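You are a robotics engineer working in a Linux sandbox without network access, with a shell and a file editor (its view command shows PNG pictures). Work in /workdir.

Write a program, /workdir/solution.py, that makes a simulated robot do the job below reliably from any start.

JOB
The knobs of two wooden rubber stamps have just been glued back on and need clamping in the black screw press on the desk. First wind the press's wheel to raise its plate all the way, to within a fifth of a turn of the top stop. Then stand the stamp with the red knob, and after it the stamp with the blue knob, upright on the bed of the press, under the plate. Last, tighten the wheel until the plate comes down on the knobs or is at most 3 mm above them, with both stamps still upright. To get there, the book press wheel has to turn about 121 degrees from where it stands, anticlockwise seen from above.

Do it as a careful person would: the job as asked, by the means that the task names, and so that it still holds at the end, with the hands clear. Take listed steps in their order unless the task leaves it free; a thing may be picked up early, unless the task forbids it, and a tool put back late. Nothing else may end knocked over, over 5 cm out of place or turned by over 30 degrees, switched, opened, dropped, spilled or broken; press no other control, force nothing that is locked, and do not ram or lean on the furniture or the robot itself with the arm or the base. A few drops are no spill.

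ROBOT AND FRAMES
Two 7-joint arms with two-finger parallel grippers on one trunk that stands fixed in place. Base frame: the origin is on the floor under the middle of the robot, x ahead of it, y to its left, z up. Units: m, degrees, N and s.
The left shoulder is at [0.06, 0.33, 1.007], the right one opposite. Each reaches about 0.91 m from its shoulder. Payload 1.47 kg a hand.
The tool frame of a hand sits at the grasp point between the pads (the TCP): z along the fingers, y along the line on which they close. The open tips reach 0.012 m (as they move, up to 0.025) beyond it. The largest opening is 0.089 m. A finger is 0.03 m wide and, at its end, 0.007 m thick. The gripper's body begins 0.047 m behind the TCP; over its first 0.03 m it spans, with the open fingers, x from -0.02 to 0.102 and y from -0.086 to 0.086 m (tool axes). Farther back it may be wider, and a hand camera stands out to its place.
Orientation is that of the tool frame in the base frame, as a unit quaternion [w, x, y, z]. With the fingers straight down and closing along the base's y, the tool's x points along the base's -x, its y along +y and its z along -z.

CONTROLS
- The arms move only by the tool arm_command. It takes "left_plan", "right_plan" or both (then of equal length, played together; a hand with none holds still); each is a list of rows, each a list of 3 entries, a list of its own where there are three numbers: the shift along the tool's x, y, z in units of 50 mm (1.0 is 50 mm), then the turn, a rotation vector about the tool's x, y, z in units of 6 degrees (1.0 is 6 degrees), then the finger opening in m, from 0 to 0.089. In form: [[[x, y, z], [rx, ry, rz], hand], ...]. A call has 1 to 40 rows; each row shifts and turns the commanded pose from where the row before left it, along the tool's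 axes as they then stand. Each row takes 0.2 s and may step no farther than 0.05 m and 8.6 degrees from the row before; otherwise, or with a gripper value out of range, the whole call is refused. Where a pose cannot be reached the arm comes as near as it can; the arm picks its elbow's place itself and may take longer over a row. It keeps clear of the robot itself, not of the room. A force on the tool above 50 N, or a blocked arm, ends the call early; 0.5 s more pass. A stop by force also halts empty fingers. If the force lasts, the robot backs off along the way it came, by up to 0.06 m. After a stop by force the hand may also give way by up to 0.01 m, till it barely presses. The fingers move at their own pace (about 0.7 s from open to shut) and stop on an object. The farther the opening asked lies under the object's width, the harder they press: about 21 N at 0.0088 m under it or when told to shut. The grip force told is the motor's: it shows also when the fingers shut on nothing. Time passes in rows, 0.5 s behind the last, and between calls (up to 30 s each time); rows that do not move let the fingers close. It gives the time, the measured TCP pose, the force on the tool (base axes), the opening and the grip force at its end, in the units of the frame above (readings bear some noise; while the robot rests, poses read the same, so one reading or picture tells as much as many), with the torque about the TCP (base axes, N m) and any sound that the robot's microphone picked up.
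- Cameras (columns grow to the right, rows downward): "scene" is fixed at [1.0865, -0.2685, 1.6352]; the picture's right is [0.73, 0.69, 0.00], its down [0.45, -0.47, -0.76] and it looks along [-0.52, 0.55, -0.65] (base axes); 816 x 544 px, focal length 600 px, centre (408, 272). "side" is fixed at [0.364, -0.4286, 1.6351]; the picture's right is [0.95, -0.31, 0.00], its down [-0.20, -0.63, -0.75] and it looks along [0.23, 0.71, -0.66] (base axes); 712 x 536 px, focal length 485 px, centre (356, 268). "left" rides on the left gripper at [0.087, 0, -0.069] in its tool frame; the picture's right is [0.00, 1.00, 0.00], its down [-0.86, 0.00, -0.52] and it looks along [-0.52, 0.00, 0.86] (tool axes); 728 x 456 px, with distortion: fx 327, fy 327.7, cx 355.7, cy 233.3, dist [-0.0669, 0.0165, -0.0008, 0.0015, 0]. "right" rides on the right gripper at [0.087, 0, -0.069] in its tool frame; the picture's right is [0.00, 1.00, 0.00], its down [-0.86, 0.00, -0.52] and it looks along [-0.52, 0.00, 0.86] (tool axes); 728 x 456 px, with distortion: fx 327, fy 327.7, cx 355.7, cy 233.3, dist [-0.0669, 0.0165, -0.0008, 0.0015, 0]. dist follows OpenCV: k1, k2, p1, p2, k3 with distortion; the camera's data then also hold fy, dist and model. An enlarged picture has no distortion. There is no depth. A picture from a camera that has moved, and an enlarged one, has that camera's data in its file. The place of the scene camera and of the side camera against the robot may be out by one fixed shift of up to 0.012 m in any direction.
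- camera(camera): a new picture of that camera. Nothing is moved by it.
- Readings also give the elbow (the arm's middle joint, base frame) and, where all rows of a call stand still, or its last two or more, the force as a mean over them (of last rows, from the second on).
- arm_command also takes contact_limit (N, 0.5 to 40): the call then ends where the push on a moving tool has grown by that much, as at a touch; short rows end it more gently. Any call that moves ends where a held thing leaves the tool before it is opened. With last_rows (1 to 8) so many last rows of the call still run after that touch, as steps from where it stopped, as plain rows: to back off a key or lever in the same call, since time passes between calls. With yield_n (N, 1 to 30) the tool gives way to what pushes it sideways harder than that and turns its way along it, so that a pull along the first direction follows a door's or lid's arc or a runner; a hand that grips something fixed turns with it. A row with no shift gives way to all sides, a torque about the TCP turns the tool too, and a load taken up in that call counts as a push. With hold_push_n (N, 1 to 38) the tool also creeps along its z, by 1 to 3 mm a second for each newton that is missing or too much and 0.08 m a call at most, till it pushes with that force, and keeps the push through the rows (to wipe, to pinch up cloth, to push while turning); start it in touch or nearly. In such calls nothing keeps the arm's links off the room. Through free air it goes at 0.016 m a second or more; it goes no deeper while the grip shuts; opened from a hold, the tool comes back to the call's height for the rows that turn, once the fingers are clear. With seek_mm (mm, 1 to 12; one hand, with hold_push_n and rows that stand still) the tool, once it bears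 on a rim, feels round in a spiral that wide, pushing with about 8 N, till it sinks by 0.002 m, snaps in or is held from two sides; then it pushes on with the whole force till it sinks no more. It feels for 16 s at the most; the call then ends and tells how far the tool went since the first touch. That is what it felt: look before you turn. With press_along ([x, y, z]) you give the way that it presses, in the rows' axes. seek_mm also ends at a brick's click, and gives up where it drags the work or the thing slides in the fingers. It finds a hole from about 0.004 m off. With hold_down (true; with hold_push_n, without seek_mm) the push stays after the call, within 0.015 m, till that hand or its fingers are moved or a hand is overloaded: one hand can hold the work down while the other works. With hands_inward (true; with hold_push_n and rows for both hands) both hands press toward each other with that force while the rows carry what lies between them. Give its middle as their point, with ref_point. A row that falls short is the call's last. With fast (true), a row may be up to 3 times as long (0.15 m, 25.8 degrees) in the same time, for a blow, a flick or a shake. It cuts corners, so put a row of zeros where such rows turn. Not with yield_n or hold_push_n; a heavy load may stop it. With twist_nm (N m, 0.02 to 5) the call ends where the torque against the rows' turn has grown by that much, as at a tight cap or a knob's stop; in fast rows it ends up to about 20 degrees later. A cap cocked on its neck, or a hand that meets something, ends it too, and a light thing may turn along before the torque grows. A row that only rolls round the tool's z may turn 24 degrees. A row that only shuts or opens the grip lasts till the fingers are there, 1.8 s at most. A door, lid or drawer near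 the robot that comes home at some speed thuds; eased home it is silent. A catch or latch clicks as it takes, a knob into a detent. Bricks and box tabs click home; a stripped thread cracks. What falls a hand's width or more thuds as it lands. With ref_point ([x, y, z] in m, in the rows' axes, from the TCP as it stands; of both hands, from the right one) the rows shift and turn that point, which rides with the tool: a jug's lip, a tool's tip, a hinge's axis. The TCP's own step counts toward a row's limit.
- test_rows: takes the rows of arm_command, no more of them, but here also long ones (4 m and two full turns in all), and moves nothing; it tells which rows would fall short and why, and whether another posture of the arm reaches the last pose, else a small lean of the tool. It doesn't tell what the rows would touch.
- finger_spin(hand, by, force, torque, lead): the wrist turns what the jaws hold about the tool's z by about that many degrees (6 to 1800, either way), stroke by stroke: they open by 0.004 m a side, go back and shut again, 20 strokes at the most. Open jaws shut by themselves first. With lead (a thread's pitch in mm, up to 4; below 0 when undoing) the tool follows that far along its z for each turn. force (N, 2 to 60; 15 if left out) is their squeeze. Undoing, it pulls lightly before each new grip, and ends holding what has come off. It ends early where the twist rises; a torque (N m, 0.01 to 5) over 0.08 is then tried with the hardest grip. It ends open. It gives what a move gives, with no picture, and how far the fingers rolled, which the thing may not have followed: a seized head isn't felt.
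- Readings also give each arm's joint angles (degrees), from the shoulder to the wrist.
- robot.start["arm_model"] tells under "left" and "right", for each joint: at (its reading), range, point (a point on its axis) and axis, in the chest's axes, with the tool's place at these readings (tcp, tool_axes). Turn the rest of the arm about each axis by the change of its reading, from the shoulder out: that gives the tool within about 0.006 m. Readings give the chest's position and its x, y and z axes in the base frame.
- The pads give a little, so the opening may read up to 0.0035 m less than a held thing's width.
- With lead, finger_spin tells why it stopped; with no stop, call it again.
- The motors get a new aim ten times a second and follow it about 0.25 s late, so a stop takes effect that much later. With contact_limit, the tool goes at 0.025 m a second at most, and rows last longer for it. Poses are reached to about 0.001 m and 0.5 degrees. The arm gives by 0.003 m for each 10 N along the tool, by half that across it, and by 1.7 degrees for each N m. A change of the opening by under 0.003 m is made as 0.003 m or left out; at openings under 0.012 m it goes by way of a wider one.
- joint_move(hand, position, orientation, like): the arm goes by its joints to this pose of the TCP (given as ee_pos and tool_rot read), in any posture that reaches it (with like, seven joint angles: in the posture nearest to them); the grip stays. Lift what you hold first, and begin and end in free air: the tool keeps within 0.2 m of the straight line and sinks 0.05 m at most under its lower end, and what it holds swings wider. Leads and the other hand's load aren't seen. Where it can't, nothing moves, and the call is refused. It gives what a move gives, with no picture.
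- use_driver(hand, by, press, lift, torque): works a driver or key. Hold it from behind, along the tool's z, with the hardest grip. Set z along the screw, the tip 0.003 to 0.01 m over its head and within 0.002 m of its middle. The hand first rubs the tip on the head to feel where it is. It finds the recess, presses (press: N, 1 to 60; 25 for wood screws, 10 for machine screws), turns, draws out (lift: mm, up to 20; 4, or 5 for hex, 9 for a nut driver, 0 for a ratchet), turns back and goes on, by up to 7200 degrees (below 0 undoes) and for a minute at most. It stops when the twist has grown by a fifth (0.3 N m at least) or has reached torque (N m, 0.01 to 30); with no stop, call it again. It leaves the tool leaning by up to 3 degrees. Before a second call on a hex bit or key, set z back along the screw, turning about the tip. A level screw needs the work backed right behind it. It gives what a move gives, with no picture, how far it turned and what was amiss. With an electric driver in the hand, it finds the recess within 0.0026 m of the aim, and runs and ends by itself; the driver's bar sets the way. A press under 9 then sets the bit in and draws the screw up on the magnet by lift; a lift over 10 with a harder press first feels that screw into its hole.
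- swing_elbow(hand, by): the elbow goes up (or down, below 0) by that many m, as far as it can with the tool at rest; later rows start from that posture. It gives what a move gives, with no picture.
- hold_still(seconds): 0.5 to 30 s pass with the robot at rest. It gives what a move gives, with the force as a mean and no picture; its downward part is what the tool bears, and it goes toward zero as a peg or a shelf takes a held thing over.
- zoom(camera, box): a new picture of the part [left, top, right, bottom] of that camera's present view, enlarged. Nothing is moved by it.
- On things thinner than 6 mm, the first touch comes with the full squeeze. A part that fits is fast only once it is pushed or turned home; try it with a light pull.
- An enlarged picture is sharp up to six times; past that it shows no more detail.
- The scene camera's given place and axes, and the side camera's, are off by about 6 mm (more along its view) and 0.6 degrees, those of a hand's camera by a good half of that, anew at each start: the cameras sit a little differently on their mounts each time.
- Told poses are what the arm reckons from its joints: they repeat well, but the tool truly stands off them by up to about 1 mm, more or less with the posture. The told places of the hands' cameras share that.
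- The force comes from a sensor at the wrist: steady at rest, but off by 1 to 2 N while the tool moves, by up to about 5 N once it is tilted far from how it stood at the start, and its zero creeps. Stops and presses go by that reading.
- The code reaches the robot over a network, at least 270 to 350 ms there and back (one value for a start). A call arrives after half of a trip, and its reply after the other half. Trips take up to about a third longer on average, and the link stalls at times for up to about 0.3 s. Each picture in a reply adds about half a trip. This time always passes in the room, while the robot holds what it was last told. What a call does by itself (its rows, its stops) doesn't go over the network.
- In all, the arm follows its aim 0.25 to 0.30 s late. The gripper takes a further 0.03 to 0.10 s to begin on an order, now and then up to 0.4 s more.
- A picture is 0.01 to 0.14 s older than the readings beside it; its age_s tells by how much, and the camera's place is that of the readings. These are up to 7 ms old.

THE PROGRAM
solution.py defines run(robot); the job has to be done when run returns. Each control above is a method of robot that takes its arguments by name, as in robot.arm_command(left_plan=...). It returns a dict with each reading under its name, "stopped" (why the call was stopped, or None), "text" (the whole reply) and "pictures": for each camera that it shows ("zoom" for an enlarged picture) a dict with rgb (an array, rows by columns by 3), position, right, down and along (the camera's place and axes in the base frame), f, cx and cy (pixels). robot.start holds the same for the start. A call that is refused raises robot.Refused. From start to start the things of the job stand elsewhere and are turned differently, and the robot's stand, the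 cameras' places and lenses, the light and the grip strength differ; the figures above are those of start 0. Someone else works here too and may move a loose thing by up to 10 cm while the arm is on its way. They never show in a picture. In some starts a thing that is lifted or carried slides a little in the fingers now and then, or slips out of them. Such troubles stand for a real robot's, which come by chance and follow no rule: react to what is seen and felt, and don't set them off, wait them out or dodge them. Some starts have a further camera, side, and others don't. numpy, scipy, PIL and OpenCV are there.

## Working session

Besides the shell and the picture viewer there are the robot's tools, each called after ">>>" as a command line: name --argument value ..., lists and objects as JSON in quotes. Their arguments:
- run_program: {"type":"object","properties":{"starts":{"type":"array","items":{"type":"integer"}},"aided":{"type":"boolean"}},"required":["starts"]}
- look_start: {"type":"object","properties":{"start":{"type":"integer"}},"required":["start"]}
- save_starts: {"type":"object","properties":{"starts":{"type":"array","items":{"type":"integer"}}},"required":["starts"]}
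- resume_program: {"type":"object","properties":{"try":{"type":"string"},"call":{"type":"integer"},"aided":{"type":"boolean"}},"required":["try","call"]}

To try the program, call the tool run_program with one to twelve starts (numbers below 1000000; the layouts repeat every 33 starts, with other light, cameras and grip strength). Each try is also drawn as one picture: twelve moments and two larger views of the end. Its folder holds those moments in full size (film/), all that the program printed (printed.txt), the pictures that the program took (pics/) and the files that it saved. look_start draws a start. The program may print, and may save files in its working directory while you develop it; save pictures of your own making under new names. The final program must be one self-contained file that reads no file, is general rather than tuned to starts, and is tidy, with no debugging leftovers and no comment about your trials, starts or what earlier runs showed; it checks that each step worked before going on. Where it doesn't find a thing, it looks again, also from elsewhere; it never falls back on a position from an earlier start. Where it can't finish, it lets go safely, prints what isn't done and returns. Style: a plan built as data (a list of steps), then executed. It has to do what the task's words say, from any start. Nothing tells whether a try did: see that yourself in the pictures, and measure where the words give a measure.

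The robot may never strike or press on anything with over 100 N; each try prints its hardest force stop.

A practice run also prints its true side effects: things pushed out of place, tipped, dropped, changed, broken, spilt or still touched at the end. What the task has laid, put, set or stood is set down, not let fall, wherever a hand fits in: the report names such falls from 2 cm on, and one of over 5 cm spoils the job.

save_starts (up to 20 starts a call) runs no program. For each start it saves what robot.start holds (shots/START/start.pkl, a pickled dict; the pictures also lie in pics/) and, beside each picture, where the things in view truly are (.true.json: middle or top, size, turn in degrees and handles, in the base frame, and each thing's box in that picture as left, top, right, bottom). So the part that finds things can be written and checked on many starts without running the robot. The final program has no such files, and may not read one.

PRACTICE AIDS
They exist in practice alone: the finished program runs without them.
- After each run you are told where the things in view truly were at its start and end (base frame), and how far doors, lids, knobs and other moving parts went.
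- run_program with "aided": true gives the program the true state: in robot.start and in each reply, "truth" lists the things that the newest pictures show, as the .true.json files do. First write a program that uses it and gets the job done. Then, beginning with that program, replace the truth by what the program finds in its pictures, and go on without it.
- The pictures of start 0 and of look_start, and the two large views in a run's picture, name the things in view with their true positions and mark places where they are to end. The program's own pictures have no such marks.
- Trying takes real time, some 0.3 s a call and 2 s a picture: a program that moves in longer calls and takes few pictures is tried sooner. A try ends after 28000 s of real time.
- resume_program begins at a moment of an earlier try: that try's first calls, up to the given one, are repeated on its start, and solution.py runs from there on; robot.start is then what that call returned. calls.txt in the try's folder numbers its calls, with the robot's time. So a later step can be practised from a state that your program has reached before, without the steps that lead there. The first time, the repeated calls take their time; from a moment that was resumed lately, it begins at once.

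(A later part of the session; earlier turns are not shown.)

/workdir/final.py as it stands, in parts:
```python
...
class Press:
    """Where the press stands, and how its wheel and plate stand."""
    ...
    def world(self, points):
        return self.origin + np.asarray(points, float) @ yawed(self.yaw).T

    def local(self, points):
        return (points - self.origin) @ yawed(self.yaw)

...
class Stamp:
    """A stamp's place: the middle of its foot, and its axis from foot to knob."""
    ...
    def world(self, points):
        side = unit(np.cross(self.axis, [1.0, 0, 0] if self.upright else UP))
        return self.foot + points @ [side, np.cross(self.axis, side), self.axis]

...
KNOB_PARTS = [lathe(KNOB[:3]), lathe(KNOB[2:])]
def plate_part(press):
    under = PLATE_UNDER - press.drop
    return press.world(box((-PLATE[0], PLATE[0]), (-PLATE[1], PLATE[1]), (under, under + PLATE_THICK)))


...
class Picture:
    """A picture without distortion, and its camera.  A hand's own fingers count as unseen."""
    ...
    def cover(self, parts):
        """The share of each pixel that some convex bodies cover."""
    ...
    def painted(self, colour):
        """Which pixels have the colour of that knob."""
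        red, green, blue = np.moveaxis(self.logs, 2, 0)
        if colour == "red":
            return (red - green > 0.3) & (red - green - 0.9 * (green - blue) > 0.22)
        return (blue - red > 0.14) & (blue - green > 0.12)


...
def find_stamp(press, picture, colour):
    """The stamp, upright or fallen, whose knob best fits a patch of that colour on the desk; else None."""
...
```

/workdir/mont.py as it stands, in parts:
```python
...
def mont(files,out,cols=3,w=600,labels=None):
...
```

View /workdir/runs/012_start20/film.png

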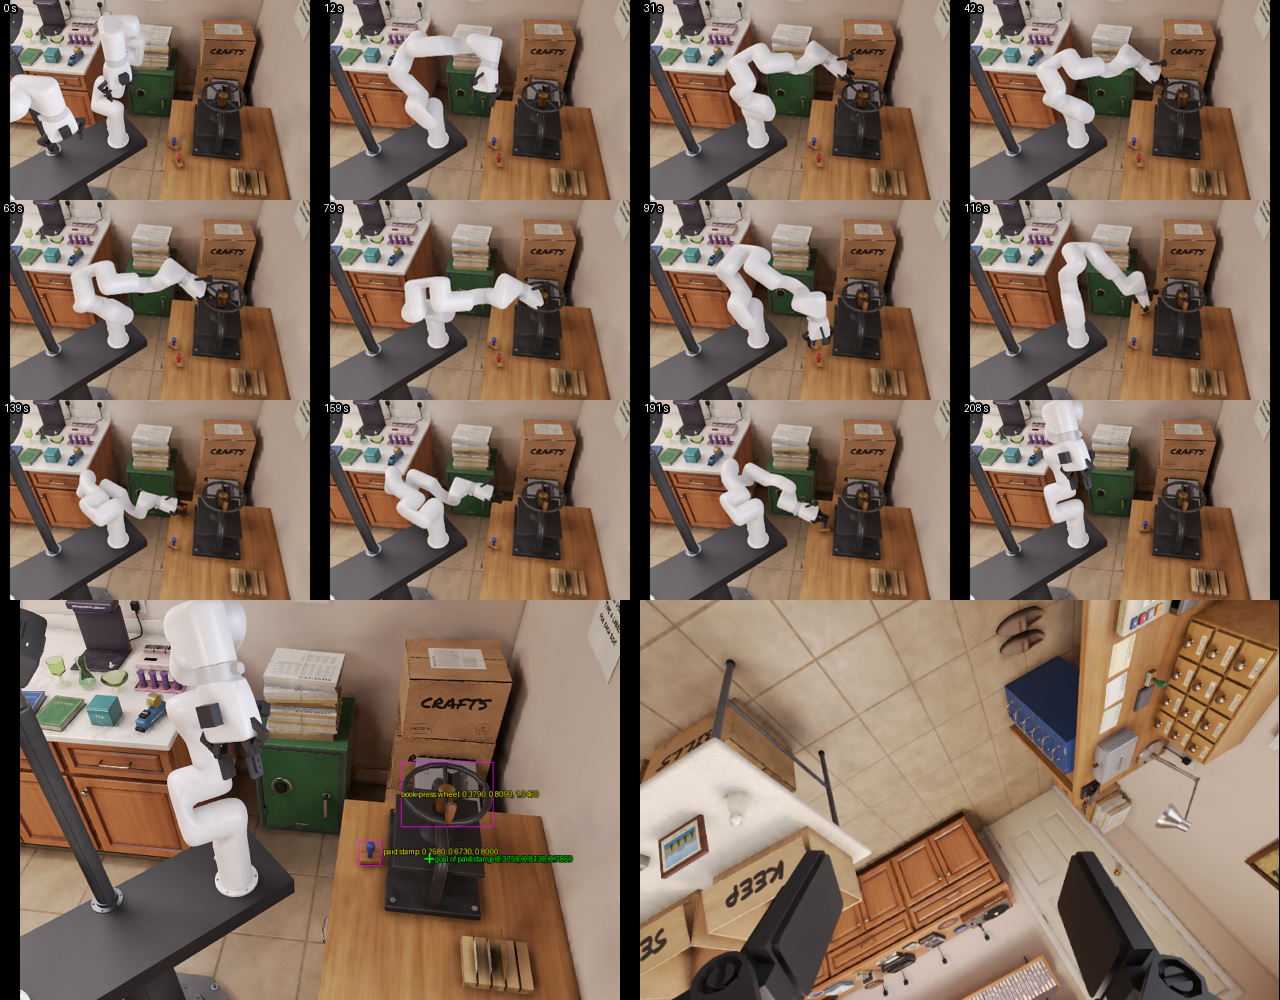

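```bash
cd /workdir && grep -v "CRANK\|picture" runs/012_start20/log.txt | awk 'NR<22 || NR>48' | cut -c1-260
```

```text
  PRESS [0.3765 0.8243 0.7493] 43.7 match 0.521 ('err', array([  1.5,  11.3, -10.7]), -1.3)
  PRESS [0.376  0.8246 0.7485] 43.7 match 0.515 ('err', array([  1. ,  11.6, -11.5]), -1.3)
  PRESS [0.3759 0.8248 0.7473] 44.2 match 0.497 ('err', array([  0.9,  11.8, -12.7]), -0.8)
  PRESS [0.3711 0.812  0.7611] 44.6 match 0.150 ('err', array([-3.9, -1. ,  1.1]), -0.4)
  STAMP red (array([-0.185, -0.243,  0.   ]), array([0., 0., 1.])) ('true', [0.409, 0.496, 0.8], 0, 'err [ 1.8 13.1  1.1]')
  STAMP blue (array([-0.22 , -0.139,  0.   ]), array([0., 0., 1.])) ('true', [0.311, 0.543, 0.8], 0, 'err [ 1.3 15.8  1.1]')
  STAMP red (array([-0.188, -0.247,  0.   ]), array([0., 0., 1.])) ('true', [0.409, 0.496, 0.8], 0, 'err [2.4 8.2 1.1]')
  STAMP blue (array([-0.223, -0.147,  0.   ]), array([0., 0., 1.])) ('true', [0.311, 0.543, 0.8], 0, 'err [4.3 7.6 1.1]')
  STAMP red (array([-0.196, -0.251,  0.   ]), array([0., 0., 1.])) ('true', [0.409, 0.496, 0.8], 0, 'err [-0.5 -0.3  1.1]')
  STAMP blue (array([-0.231, -0.148,  0.   ]), array([0., 0., 1.])) ('true', [0.311, 0.543, 0.8], 0, 'err [0.  1.5 1.1]')
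  STAMP red (array([-0.201, -0.248,  0.   ]), array([0., 0., 1.])) ('true', [0.409, 0.496, 0.8], 0, 'err [-6.2 -1.8  1.1]')
  STAMP blue (array([-0.235, -0.144,  0.   ]), array([0., 0., 1.])) ('true', [0.311, 0.543, 0.8], 0, 'err [-5.9  1.8  1.1]')
#1 4 joint r [ 0.4042 -0.2051  1.3384] F [-0.2  0.2  0.1] w 0.0888 [  17  -13    2   70    0  108 -126]  dq 0  
#2 7 joint r [ 0.3269 -0.4009  1.4078] F [-0.7  0.1  0.5] w 0.0888 [ -16  -30    0   75    1  105 -127]  dq 1  
  WAY  0.0s ({'tcp': [0.118, 0.701, 1.137]}, array([-126.,  -31.,    5.,  140.,   72.,   91., -111.]))
#3 9 joint l [0.2814 0.3069 1.2645] F [0.1 0.  0. ] w 0.0888 [  24  -32  -15   93    4  121 -137]  dq 1  
#4 11 joint l [0.3093 0.3549 1.2252] F [ 0.1  0.  -0.3] w 0.0888 [ -11  -32  -11  105   20  113 -130]  dq 3  
#5 12 joint l [0.3255 0.4495 1.1939] F [ 0.1  0.1 -0.3] w 0.0888 [ -47  -32   -7  117   37  105 -123]  dq 4  
#6 14 joint l [0.2769 0.5873 1.1674] F [ 0.1  0.  -0.1] w 0.0888 [ -84  -31   -3  128   53   97 -116]  dq 5  
#7 16 joint l [0.1178 0.7003 1.137 ] F [0.1 0.  0. ] w 0.0888 [-120  -30    1  140   70   89 -110]  dq 6  
  WAY  0.0s ({'tcp': [0.242, 0.671, 1.211]}, array([-121.,  -53.,   21.,  133.,   65.,   78.,  -69.]))
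#35 69 arm_c l [0.3922 0.7038 1.1044] F [0.2 0.1 0.2] w 0.0559 [-106  -31   40  134   77   51  -84]   
#36 71 arm_c l [0.3919 0.7041 1.1036] F [-0.5 -1.3  0.1] w 0.0232 [-106  -31   40  134   77   51  -84]   
#37 79 arm_c l [0.4505 0.733  1.1031] F [-2.9 -3.8  0.4] w 0.0232 [-123  -44   70  127   71   26  -36]   
#38 81 arm_c l [0.4504 0.733  1.1031] F [ 0.1 -0.1  0.1] w 0.0556 [-123  -44   70  127   71   26  -36]   
#40 84 arm_c l [0.4496 0.7342 1.1036] F [ 0.2  0.1 -0.1] w 0.0556 [-112  -20   54  124   75   42  -81]   
#41 85 arm_c l [0.4499 0.7339 1.1035] F [ 0.3 -0.2 -0.1] w 0.0232 [-112  -20   54  124   75   42  -81]   
#42 87 arm_c l [0.4511 0.7345 1.1034] F [ 1.  -0.3  0. ] w 0.0232 [-113  -22   56  124   76   40  -79]  stopped in row 5 (left hand): the force on the tool changed by as much as was asked; the commanded pose now li 
#43 89 arm_c l [0.4506 0.735  1.1036] F [ 0.3 -0.1 -0.1] w 0.0559 [-113  -22   56  124   76   40  -78]   
#45 91 arm_c l [0.4293 0.725  1.1711] F [ 0.8 -0.2 -0.3] w 0.0559 [-112  -29   47  120   71   51  -71]   
  WAY ways_into_press 0.6s None
  WAY ways_onto_desk 0.3s ({'dip': 76.736, 'roll': 0.0, 'spot': [-0.193, 0.111, 0.0], 'azimuth': -21.732, 'facing': 29.732, 'height': 0.04, 'hold': 0.008, 'via': [-0.14, -0.035, 0.0]}, array([-45., -22.,  13., 146.,  21.,  49., -67.]))
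#46 94 joint l [0.4051 0.6539 1.1906] F [ 0.1 -0.2 -0.1] w 0.0559 [-82 -33  22 126  52  52 -64]  dq 1  
#47 96 joint l [0.3978 0.4982 0.9334] F [0.5 0.3 0.5] w 0.0559 [-42 -22  11 146  19  49 -66]  dq 3  
#48 98 arm_c l [0.3982 0.4983 0.9334] F [0.1 0.  0.1] w 0.0888 [-42 -21  11 146  19  49 -66]   
  STAMP red (array([-0.197, -0.249,  0.   ]), array([0., 0., 1.])) ('true', [0.409, 0.496, 0.8], 0, 'err [-0.5  0.7 -0. ]')
  STAMP blue (array([-0.234, -0.144,  0.   ]), array([0., 0., 1.])) ('true', [0.311, 0.543, 0.8], 0, 'err [-2.8  1.7 -0. ]')
#50 102 arm_c l [0.4066 0.4974 0.8651] F [ 0.2 -0.2  0. ] w 0.0559 [-40 -12  11 150  22  35 -69]   
  STAMP red (array([-0.197, -0.248,  0.   ]), array([0., 0., 1.])) ('true', [0.409, 0.496, 0.8], 0, 'err [-0.9  0.8 -0. ]')
  STAMP blue (array([-0.236, -0.142,  0.   ]), array([0., 0., 1.])) ('true', [0.311, 0.543, 0.8], 0, 'err [-5.2  2.4 -0. ]')
#52 105 arm_c l [0.4064 0.4981 0.82  ] F [0.  0.2 0.1] w 0.0559 [-39  -4  11 152  26  26 -72]   
#53 107 arm_c l [0.4062 0.4977 0.8199] F [0.  0.2 0. ] w 0.0273 [-39  -4  11 152  26  26 -72]   
  HELD 11261  (1, array([-0.5,  0.2, 20.3]))
#55 109 arm_c l [0.4062 0.4977 0.8602] F [ 0.3  0.  -0.6] w 0.0273 [-40 -11  10 151  22  34 -69]   
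#56 116 arm_c l [0.157  0.7528 0.8305] F [ 0.3 -0.1 -0.5] w 0.0273 [-68   0  -9 147   2  19  -4]   
  HELD 10819 iou 0.88 (3, array([-1. ,  1.1, 19.8]))
#58 117 arm_c l [0.1572 0.7529 0.8226] F [ 0.1  0.3 -0.5] w 0.0273 [-68   1  -9 148   3  18  -5]   
#59 119 arm_c l [0.1571 0.7531 0.8206] F [0.2 0.  0.4] w 0.0273 [-68   2  -9 148   3  17  -5]  stopped in row 4 (left hand): the force on the tool changed by as much as was asked; the commanded pose now li 
#60 120 arm_c l [0.1571 0.7531 0.8206] F [0.  0.  0.2] w 0.0556 [-68   2  -9 148   3  17  -5]   
#61 122 arm_c l [0.1571 0.7531 0.8206] F [0.2 0.  0.3] w 0.0556 [-68   2  -9 148   3  17  -5]   
  STAMP red (array([-0.192,  0.109,  0.   ]), array([0., 0., 1.])) ('true', [0.162, 0.755, 0.8], 0, 'err [-1.8 -1.2 -0. ]')
  STAMP blue None ('true', [0.311, 0.543, 0.8], 0, '')
#63 124 arm_c l [0.1554 0.7463 0.9294] F [ 0.2 -0.1 -0.3] w 0.0556 [-68 -14  -9 143  -2  38  -1]   
  WAY ways_into_press 0.3s ({'dip': 13.562, 'roll': 0.0, 'azimuth': 43.974, 'facing': -4.393, 'spot': [-0.073, 0.081, 0.026], 'height': 0.037, 'hold': 0.011, 'via': [-0.182, 0.086, 0.0]}, array([ -26.,  -78., -107.,  171.,  -21.,   -9.,  -82.]))
#64 126 joint l [0.0589 0.7661 0.9987] F [0.2 0.  0.1] w 0.0556 [-54 -36 -42 152  -8  23 -28]  dq 0  
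#65 128 joint l [0.0354 0.7554 0.9681] F [-0.1  0.  -0.2] w 0.0556 [-40 -57 -74 162 -14   6 -55]  dq 1  
#66 130 joint l [0.1252 0.7189 0.8995] F [0.  0.1 0.1] w 0.0556 [ -26  -78 -108  171  -23   -9  -81]  dq 2  
#67 132 arm_c l [0.1249 0.7196 0.8986] F [0.4 0.  0.1] w 0.0888 [ -26  -78 -108  170  -23   -9  -81]   
  STAMP red (array([-0.19,  0.11,  0.  ]), array([0., 0., 1.])) ('true', [0.162, 0.755, 0.8], 0, 'err [-1.3  1.2 -0. ]')
  STAMP blue None ('true', [0.311, 0.543, 0.8], 0, '')
#69 135 arm_c l [0.1533 0.7492 0.8588] F [ 0.  -0.3 -0.2] w 0.0556 [  -9  -82 -116  164  -23  -20  -85]   
  STAMP red (array([-0.19,  0.11,  0.  ]), array([0., 0., 1.])) ('true', [0.162, 0.755, 0.8], 0, 'err [-1.4  0.6 -0. ]')
  STAMP blue None ('true', [0.311, 0.543, 0.8], 0, '')
#71 139 arm_c l [0.1534 0.7489 0.8141] F [0.2 0.1 0. ] w 0.0556 [  -8  -88 -124  160  -27  -19  -90]   
#72 141 arm_c l [0.1535 0.7488 0.8143] F [ 0.2 -0.3  0. ] w 0.0275 [  -8  -88 -124  160  -27  -19  -90]   
  HELD 10576 iou 0.43 (1, array([-11.5,  -0. ,  13.4]))
#74 143 arm_c l [0.1533 0.7488 0.8512] F [ 0.4 -0.1 -0.9] w 0.0275 [  -8  -83 -117  164  -24  -20  -86]   
#75 145 arm_c l [0.174  0.7416 0.8515] F [ 0.3 -0.2 -0.7] w 0.0275 [  -6  -83 -117  164  -24  -19  -86]   
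  HELD 10355 iou 0.95 (1, array([-10.7,   0.3,  13.1]))
#77 151 arm_c l [0.2566 0.8115 0.8433] F [ 0.4 -0.1 -0.8] w 0.0275 [  22  -87 -113  149  -15  -33  -85]   
#78 152 arm_c l [0.2566 0.8113 0.8394] F [0.3 0.2 0.5] w 0.0275 [  22  -88 -114  149  -16  -33  -85]  stopped in row 5 (left hand): the force on the tool changed by as much as was asked; the commanded pose now li 
#79 154 arm_c l [0.2566 0.8113 0.8394] F [ 0.2 -0.1  0.1] w 0.0559 [  22  -88 -114  149  -16  -33  -85]   
#80 156 arm_c l [0.168  0.7347 0.8396] F [ 0.3 -0.2 -0.2] w 0.0559 [  -9  -84 -120  164  -26  -17  -88]   
  STAMP red (array([-0.071,  0.081,  0.026]), array([0., 0., 1.])) ('true', [0.265, 0.818, 0.826], 0, 'err [ 0.3  1.6 -0. ]')
  STAMP blue None ('true', [0.311, 0.543, 0.8], 0, '')
#82 159 arm_c l [0.1455 0.7167 0.9267] F [ 0.2 -0.1  0.1] w 0.0559 [ -25  -76 -101  171  -22   -7  -75]   
  WAY ways_into_press 0.2s ({'dip': 15.479, 'roll': 0.0, 'azimuth': 4.018, 'facing': -7.202, 'spot': [-0.081, -0.015, 0.026], 'height': 0.037, 'hold': 0.011, 'via': [-0.158, -0.036, 0.0]}, array([ -4., -86., -94., 155., 154., -28., 110.]))
#83 161 joint l [0.1061 0.8404 1.0619] F [ 0.3 -0.2 -0.3] w 0.0559 [ -9 -73 -81 135  12  25 -52]  dq 0  
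#84 163 joint l [0.0846 0.8615 1.0608] F [ 0.5  0.1 -0.1] w 0.0559 [ -7 -80 -82 136  46  16 -12]  dq 2  
#85 165 joint l [0.087  0.8599 1.0174] F [ 0.3 -0.3  0.1] w 0.0559 [ -7 -84 -85 137  82  10  27]  dq 5  
#86 167 joint l [0.1326 0.8199 0.9797] F [ 0.1  0.  -0.1] w 0.0559 [ -6 -92 -85 141 102   1  80]  dq 9  
#87 170 joint l [0.1928 0.7478 0.9939] F [ 0.3 -0.2  0. ] w 0.0559 [-13 -72 -84 154  94  21 176]  dq 64 MISS [  -4. -105.  -86.  140.  141.  -13.  111.]  
#88 172 joint l [0.2197 0.722  0.939 ] F [ 0.1 -0.1 -0.2] w 0.0559 [ -6 -81 -86 151 124   1 149]  dq 0  
#89 174 joint l [0.2713 0.6236 0.9521] F [ 0.3 -0.5  0. ] w 0.0559 [  2 -90 -89 147 156 -20 119]  dq 2  
#90 175 joint l [0.2567 0.5416 0.9004] F [ 0.3  0.1 -0.1] w 0.0559 [ -4 -86 -94 154 154 -28 109]  dq 1  
#91 176 arm_c l [0.257  0.5418 0.9008] F [ 0.4 -0.1 -0.3] w 0.0888 [ -4 -86 -94 154 154 -28 109]   
  STAMP red None ('true', [0.265, 0.818, 0.826], 0, '')
  STAMP blue (array([-0.232, -0.147,  0.   ]), array([0., 0., 1.])) ('true', [0.311, 0.543, 0.8], 0, 'err [ 1.4  1.2 -0. ]')
#93 180 arm_c l [0.3023 0.5435 0.8593] F [ 0.2 -0.1  0. ] w 0.0559 [   7  -86 -103  153  148  -16  109]   
  STAMP red None ('true', [0.265, 0.818, 0.826], 0, '')
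  STAMP blue (array([-0.23 , -0.149,  0.   ]), array([0., 0., 1.])) ('true', [0.311, 0.543, 0.8], 0, 'err [ 3.8  1.3 -0. ]')
#95 184 arm_c l [0.3047 0.5443 0.8145] F [ 0.2 -0.1 -0.1] w 0.0559 [   9  -90 -112  150  142  -16  106]   
#96 185 arm_c l [0.3047 0.544  0.8148] F [0.5 0.  0. ] w 0.0275 [   9  -90 -112  150  142  -16  106]   
  HELD 7546 iou 0.65 (1, array([-12.6,   0.4,  10. ]))
#98 188 arm_c l [0.3047 0.5438 0.8517] F [ 0.2 -0.1 -1. ] w 0.0275 [   8  -86 -104  153  147  -16  109]   
#99 191 arm_c l [0.2393 0.6767 0.8523] F [1.7 0.4 3.2] w 0.0251 [  -2  -77 -104  154  153    9  112]   
  HELD 3419 iou 0.25 (14, array([-45.9,   7.4,  23.1]))
#101 193 arm_c l [0.239  0.6776 0.8522] F [0.4 0.5 1.6] w 0.0251 [  -2  -76 -104  154  153    9  112]  stopped in row 3 (left hand): the force on the tool changed by as much as was asked; the commanded pose now li 
#102 195 arm_c l [0.2392 0.6772 0.8517] F [ 0.3 -0.1  0.1] w 0.0559 [  -2  -76 -104  154  153    9  112]   
#103 196 arm_c l [0.2316 0.6707 0.8517] F [ 0.2 -0.3  0.2] w 0.0559 [  -5  -77 -104  155  152    7  112]   
  STAMP red (array([-0.071,  0.083,  0.026]), array([0., 0., 1.])) ('true', [0.265, 0.818, 0.826], 0, 'err [-1.2  2.4 -0. ]')
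  STAMP blue (array([-0.175, -0.082,  0.059]), array([-0.51,  0.8 , -0.32])) ('true', [0.258, 0.673, 0.8], 0, 'err [ 28.1 -10.1   6.4]')
#105 198 arm_c l [0.2089 0.6534 0.9394] F [ 0.1 -0.2 -0.1] w 0.0559 [-19 -71 -79 159 157  -3 129]   
  WAY ways_onto_desk 0.5s None
#106 201 joint l [0.1977 0.7972 1.216 ] F [ 0.2  0.  -0.2] w 0.0559 [-11 -61 -59 138 118  24 129]  dq 0  
#107 204 joint l [0.3225 0.5944 1.4688] F [ 0.2 -0.1  0. ] w 0.0559 [ -5 -49 -39 117  81  53 129]  dq 3  
#108 206 joint l [0.3677 0.3326 1.4591] F [ 0.2 -0.2  0.4] w 0.0559 [  5 -40 -19  96  40  78 128]  dq 1  
#109 208 joint l [0.3263 0.2586 1.4082] F [ 0.3 -0.5  0.2] w 0.0559 [ 12 -30   1  75   1 105 128]  dq 3  
  WAY ways_onto_desk 0.5s None
Could not stand the blue stamp under the plate: the blue stamp is out of reach.
  WAY ways_onto_desk 0.5s None
  WAY ways_onto_desk 0.4s None
Could not stand the blue stamp under the plate: the blue stamp is out of reach.
  WAY ways_onto_desk 0.5s None
  WAY ways_onto_desk 0.5s None
Could not stand the blue stamp under the plate: the blue stamp is out of reach.
  WAY ways_onto_desk 0.5s None
  WAY ways_onto_desk 0.4s None
Could not stand the blue stamp under the plate: the blue stamp is out of reach.
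  WAY ways_onto_desk 0.6s None
  WAY ways_onto_desk 0.5s None
Could not stand the blue stamp under the plate: the blue stamp is out of reach.
  WAY ways_onto_desk 0.6s None
  WAY ways_onto_desk 0.5s None
Could not stand the blue stamp under the plate: the blue stamp is out of reach.
Not done: stand the blue stamp under the plate; see that both stand there; bring the plate down on the knobs; see that both still stand there; take the hands away.
```

```bash
cd /workdir && ls runs/012_start20 runs/012_start20/pics | head -80; sed -n 95,106p runs/012_start20/calls.txt | cut -c1-300; cat mont.py
```

```text
runs/012_start20:
calls.txt
film
film.png
log.txt
pics
printed.txt
solution.py
t008.json
t010.json
t012.json
t019.json
t024.json
t029.json
t034.json
t039.json
t044.json
t049.json
t051.json
t054.json
t057.json
t062.json
t068.json
t070.json
t073.json
t076.json
t081.json
t092.json
t094.json
t097.json
t100.json
t104.json

runs/012_start20/pics:
000_left.json
000_left.png
000_right.json
000_right.png
000_scene.json
000_scene.png
000_side.json
000_side.png
010_left.json
010_left.png
013_left.json
013_left.png
015_left.json
015_left.png
025_left.json
025_left.png
032_left.json
032_left.png
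038_left.json
038_left.png
044_left.json
044_left.png
051_left.json
051_left.png
057_left.json
057_left.png
064_left.json
064_left.png
066_left.json
066_left.png
070_left.json
070_left.png
074_left.json
074_left.png
079_left.json
079_left.png
087_left.json
087_left.png
089_left.json
089_left.png
093_left.json
093_left.png
096_left.json
096_left.png
102_left.json
102_left.png
95 183.8 s arm_command
96 185.2 s arm_command
97 185.7 s camera
98 187.6 s arm_command
99 191.1 s arm_command
100 191.4 s camera
101 193.0 s arm_command
102 194.6 s arm_command
103 195.7 s arm_command
104 196.1 s camera
105 198.3 s arm_command
106 200.9 s joint_move
import sys,cv2,numpy as np
def mont(files,out,cols=3,w=600,labels=None):
    ims=[]
    for i,f in enumerate(files):
        im=cv2.imread(f) if isinstance(f,str) else f
        h=int(im.shape[0]*w/im.shape[1]); im=cv2.resize(im,(w,h),interpolation=cv2.INTER_AREA if w<im.shape[1] else cv2.INTER_CUBIC)
        cv2.putText(im,labels[i] if labels else (f[-34:] if isinstance(f,str) else str(i)),(5,18),0,0.55,(0,255,255),1)
        ims.append(im)
    H=max(i.shape[0] for i in ims)
    ims=[np.pad(i,((0,H-i.shape[0]),(0,0),(0,0))) for i in ims]
    while len(ims)%cols: ims.append(np.zeros_like(ims[0]))
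    cv2.imwrite(out,np.vstack([np.hstack(ims[i:i+cols]) for i in range(0,len(ims),cols)]))
if __name__=='__main__':
    mont(sys.argv[4:],sys.argv[1],int(sys.argv[2]),int(sys.argv[3]))
```

```bash
cd /workdir && ls runs/012_start20/pics/*.png | tail -8; python mont.py view/a.png 3 600 $(ls runs/012_start20/pics/*.png | tail -6)
```

```text
runs/012_start20/pics/093_left.png
runs/012_start20/pics/096_left.png
runs/012_start20/pics/102_left.png
runs/012_start20/pics/115_left.png
runs/012_start20/pics/118_left.png
runs/012_start20/pics/121_left.png
runs/012_start20/pics/125_left.png
runs/012_start20/pics/129_left.png
```

View /workdir/view/a.png

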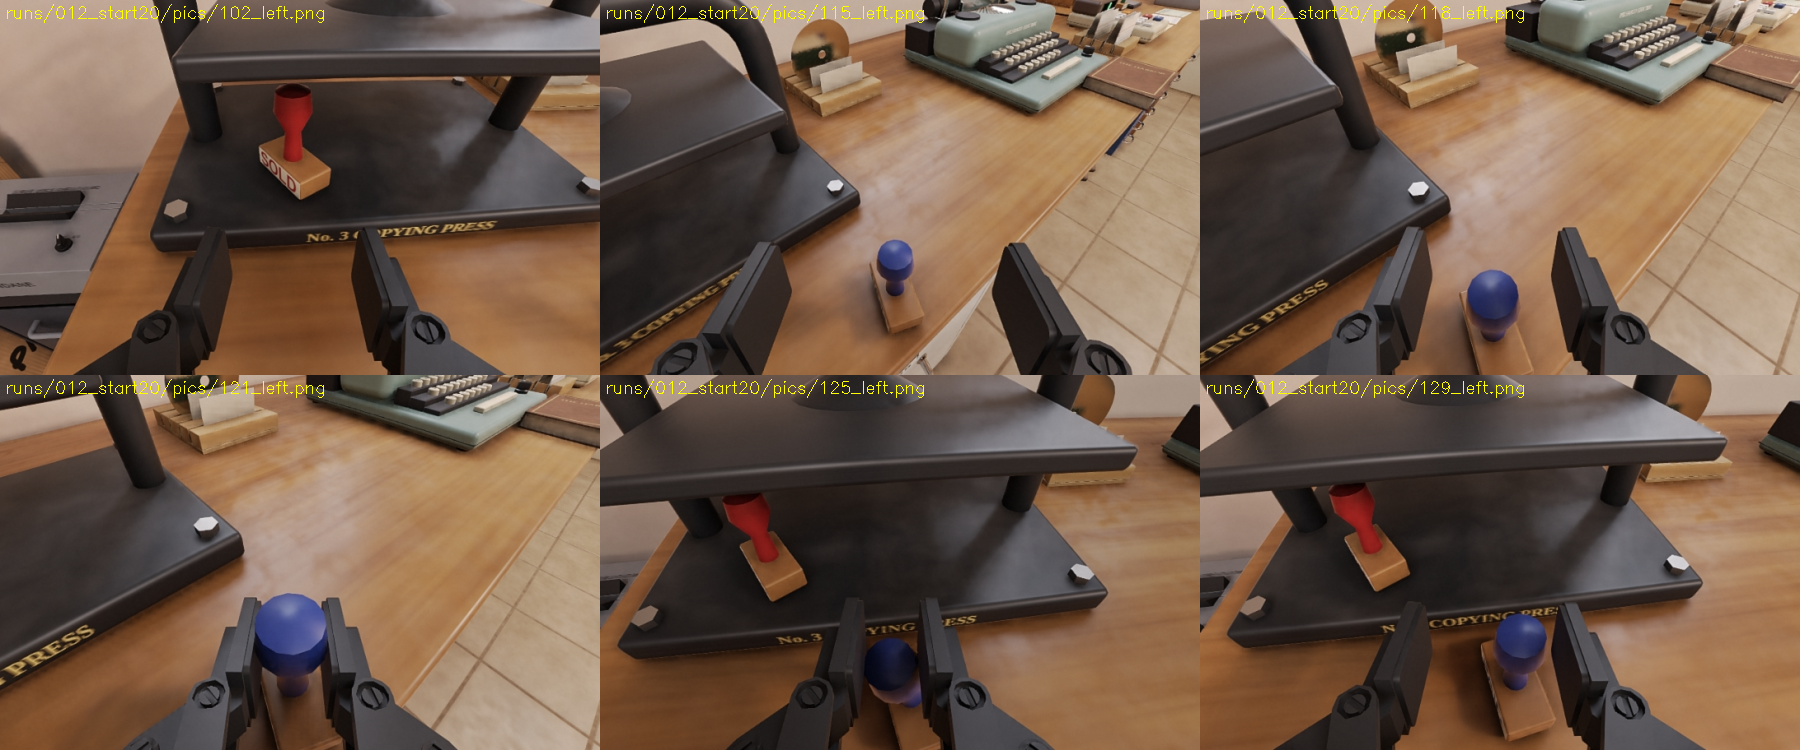

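```bash
cd /workdir && cat ptest.py | head -40; cat ov.py; cat > rl.py <<'E'
"""load pictures of a dev run together with their truth"""
import json,glob,os,numpy as np,cv2
from final import *
class H: pass
def load(run):
    ts=sorted(glob.glob(run+'/t[0-9]*.json')); ps=[p for p in sorted(glob.glob(run+'/pics/*.png')) if not os.path.basename(p).startswith('000') and ('left' in p[-10:] or 'right' in p[-10:])]
    out=[]
    for t,p in zip(ts,ps):
        d=json.load(open(t)); c=json.load(open(p[:-4]+'.json'))
        assert np.allclose(c['position'],d['cam']['position'],atol=2e-4),(t,p)
        h=H(); h.pose=np.array(d['ee']),np.array(d['R']); h.width=d['w']
        data=dict(d['cam']); data['rgb']=cv2.imread(p)[...,::-1].copy()
        P=d['press']; press=P and Press(P[:3],P[3],P[4],P[5])
        out.append(dict(n=int(os.path.basename(t)[1:4]),file=p,data=data,hand=h,press=press,truth={x['name']:x for x in d['truth']}))
    return out
E
python - <<'E'
from rl import *
L=load('runs/012_start20'); e=L[-1]; pic=Picture(e['data'],e['hand']); press=e['press']
import final
f=final.stamp_fits
def g(*a):
    r=f(*a); print([(press.local(s.foot).round(3),s.axis.round(2),round(m,3)) for s,m in r]); return r
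final.stamp_fits=g
s=find_stamp(press,pic,'blue'); t=e['truth']['paid stamp']; print(t)
rgb=np.clip(np.exp(pic.logs)-8,0,255).astype(np.uint8)[...,::-1].copy()
st=Stamp(np.array(t['centre'])-[0,0,.04]); m=pic.cover([st.world(p) for p in KNOB_PARTS])
paint=pic.painted('blue')
v=np.stack([paint*255,m*255,(1-pic.seen)*255],-1).astype(np.uint8)
from mont import mont
mont([rgb[250:,280:520],v[250:,280:520]],'view/a.png',2,700)
E
```

```text
import pickle,json,glob,time,sys
from final import *
from mont import mont
np.set_printoptions(precision=4,suppress=True,linewidth=200)
class Fake:
    def __init__(s,n):
        s.start=pickle.load(open(f'shots/{n}/start.pkl','rb')); th={}
        for f in glob.glob(f'shots/{n}/pics/*.true.json'):
            for t in json.load(open(f))['things']: th[t['name']]=t
        s.th=th
def true_press(t):
    o=np.array(t['pivot'])-[0,0,.291]; a=bearing(np.array(t['handles'][0])-o)
    return Press(o,round(float(wrap(a-(270-t['now'])))/5)*5,t['now']/360*PITCH,270-t['now'])
if __name__=='__main__':
  for n in map(int,sys.argv[1:]):
    r=Fake(n); tp=true_press(r.th['book press wheel']); t=time.time()
    hp=[Picture(r.start['pictures'][s],Hand(r,s)) for s in('left','right')]
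    fp=[Picture(r.start['pictures'][s]) for s in('scene',)]
    p0=search_press(hp+fp); t1=time.time()
    p1,m=max((fit_press(p,hp+fp,.015) for p in p0),key=lambda f:f[1]); p0=p0[0]; p2,m2=fit_press(p1,hp,.004); t2=time.time()
    cr=[find_crank(p2,[p],np.arange(0.,360,1)) for p in hp+fp]+[find_crank(p2,hp+fp,np.arange(0.,360,1))]
    e=lambda p:np.r_[1000*(p.origin-tp.origin),p.yaw-tp.yaw].round(1)
    s=''
    for c,nm in(('red','sold stamp'),('blue','paid stamp')):
        for p in hp+fp:
            st=find_stamp(p2,p,c); s+=' None' if st is None else ' %d%s'%(1000*np.linalg.norm(st.foot[:2]-r.th[nm]['centre'][:2]),'' if st.tilt<1 else 'T')
    print(n,e(p0),e(p1),'%.2f'%m,e(p2),'%.2f'%m2,['%d %.2f'%c for c in cr],s,'%.1f %.1f %.1f'%(t1-t,t2-t1,time.time()-t2),flush=True)
from ptest import *
def show(p): return np.clip(255*((np.exp(p.logs)-8)/255).clip(0)**.7,0,255).astype(np.uint8)[...,::-1].copy()
def crop(p,img,pts,pad,W=600,parts=None,col=(0,255,0)):
    uv=p.project(pts); l,t=(uv.min(0)-pad).astype(int); r,b=(uv.max(0)+pad).astype(int); s=W/max(r-l,b-t)
    M=np.array([[s,0,-s*l],[0,s,-s*t]]); o=cv2.warpAffine(img,M,(W,W),flags=cv2.INTER_CUBIC)
    if parts is not None:
        m=np.zeros((W,W),np.uint8)
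        for q in parts: cv2.fillConvexPoly(m,cv2.convexHull(((p.project(q)-[l,t])*s).round().astype(np.int32)),1)
        cv2.drawContours(o,cv2.findContours(m,cv2.RETR_LIST,cv2.CHAIN_APPROX_NONE)[0],-1,col,1)
    return o
if __name__=='__main__':
    ims=[]
    for n in(0,22,27):
        r=Fake(n); tp=true_press(r.th['book press wheel']); p=Picture(r.start['pictures']['left'],Hand(r,'left')); parts=black_parts(tp)
        ims.append(crop(p,show(p),np.vstack(parts),30,480,parts))
        ims.append(crop(p,cv2.cvtColor((127+127*p.darkness()).astype(np.uint8),cv2.COLOR_GRAY2BGR),np.vstack(parts),30,480,parts))
        for c,nm in(('red','sold stamp'),('blue','paid stamp')):
            st=Stamp([*r.th[nm]['centre'][:2],.76]); ps=[st.world(k) for k in KNOB_PARTS]; im=show(p); im[p.painted(c),1]//=2; im[p.painted(c),0 if c=='red' else 2]+=70
            ims.append(crop(p,im,np.vstack(ps),12,480,ps))
    mont(ims,'view/o.png',4,480)
[(array([-0.175, -0.018,  0.   ]), array([0., 0., 1.]), np.float64(0.782)), (array([-0.154, -0.088,  0.022]), array([-0.66,  0.74, -0.13]), np.float64(0.689)), (array([-0.175, -0.082,  0.059]), array([-0.51,  0.8 , -0.32]), np.float64(0.783))]
{'name': 'paid stamp', 'centre': [0.258, 0.673, 0.8], 'size': [0.06, 0.03, 0.08], 'yaw': -126.0, 'tilt': 0, 'foot_top_z': [0.76, 0.84]}
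```

View /workdir/view/a.png

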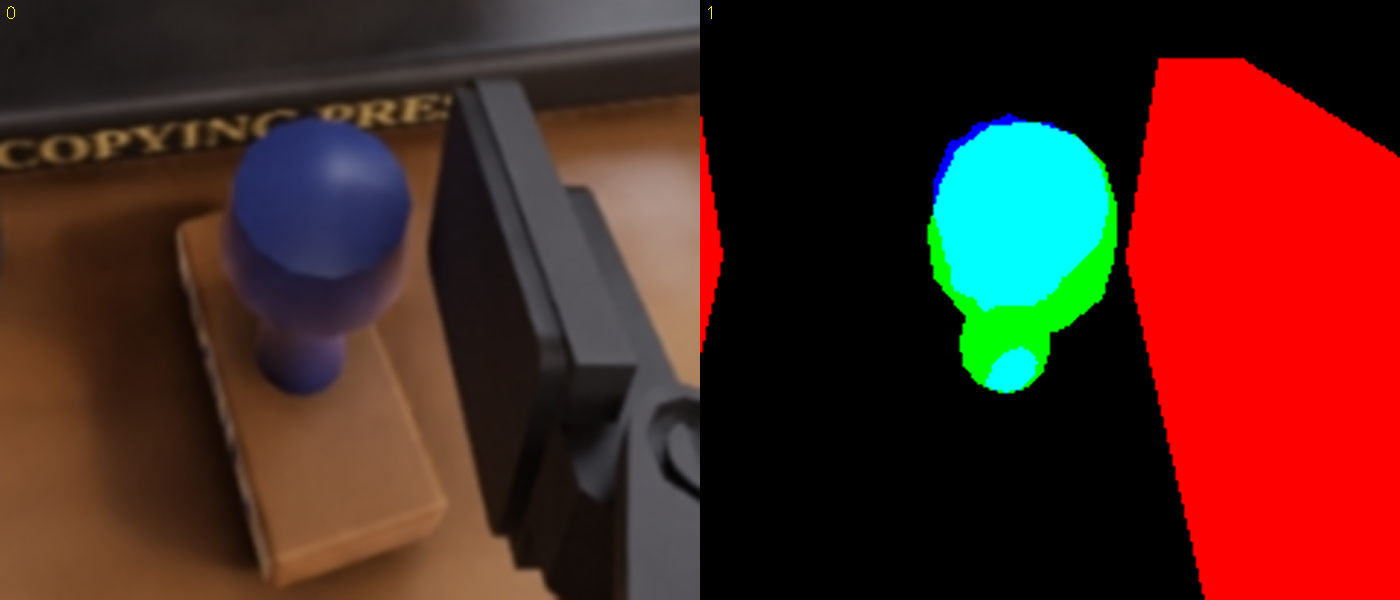

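```bash
cd /workdir && cat > scat.py <<'E'
import sys
from rl import *
from mont import mont
def hist(v,N=300):
    h=np.histogram2d(v[:,1],v[:,0],bins=N,range=[[-1.5,1.5],[-1,2]])[0][::-1]
    return np.clip(np.log1p(h)*60,0,255)
ims=[]
for run in sys.argv[1:]:
    acc={'red':[],'blue':[],'bg':[]}
    for e in load(run):
        pic=Picture(e['data'],e['hand']); r,g,b=np.moveaxis(pic.logs,2,0); v=np.stack([r-g,b-g],-1)
        allm=np.zeros(r.shape,np.uint8); near=allm.copy()
        for c,nm in(('red','sold stamp'),('blue','paid stamp')):
            t=e['truth'].get(nm)
            if t is None or t['tilt']>2: continue
            st=Stamp(np.array(t['centre'])-[0,0,.04]); m=pic.cover([st.world(p) for p in KNOB_PARTS]); allm|=m
            if m.sum()<300: continue
            seen=pic.seen*(1-pic.cover([plate_part(e['press'])]))
            k=np.ones((7,7),np.uint8); acc[c].append(v[(cv2.erode(m&seen.astype(np.uint8),k)>0)][::3])
            near|=cv2.dilate(m,np.ones((61,61),np.uint8))
        acc['bg'].append(v[(near>0)&(cv2.dilate(allm,np.ones((13,13),np.uint8))==0)][::3])
    im=np.stack([hist(np.vstack(acc[k])) if acc[k] else np.zeros((300,300)) for k in('blue','bg','red')],-1).astype(np.uint8)
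    im=cv2.resize(im,None,fx=2,fy=2,interpolation=cv2.INTER_NEAREST)
    for x in np.arange(-1,2,.5): cv2.line(im,(int((x+1)*200),0),(int((x+1)*200),600),(90,90,90) if x else (200,200,200),1)
    for y in np.arange(-1.5,1.5,.5): cv2.line(im,(0,int((1.5-y)*200)),(600,int((1.5-y)*200)),(90,90,90) if y else (200,200,200),1)
    ims.append(im)
mont(ims,'view/a.png',min(3,len(ims)),600,labels=sys.argv[1:])
E
python scat.py runs/012_start0 runs/012_start20
```

```text
(no output)
```

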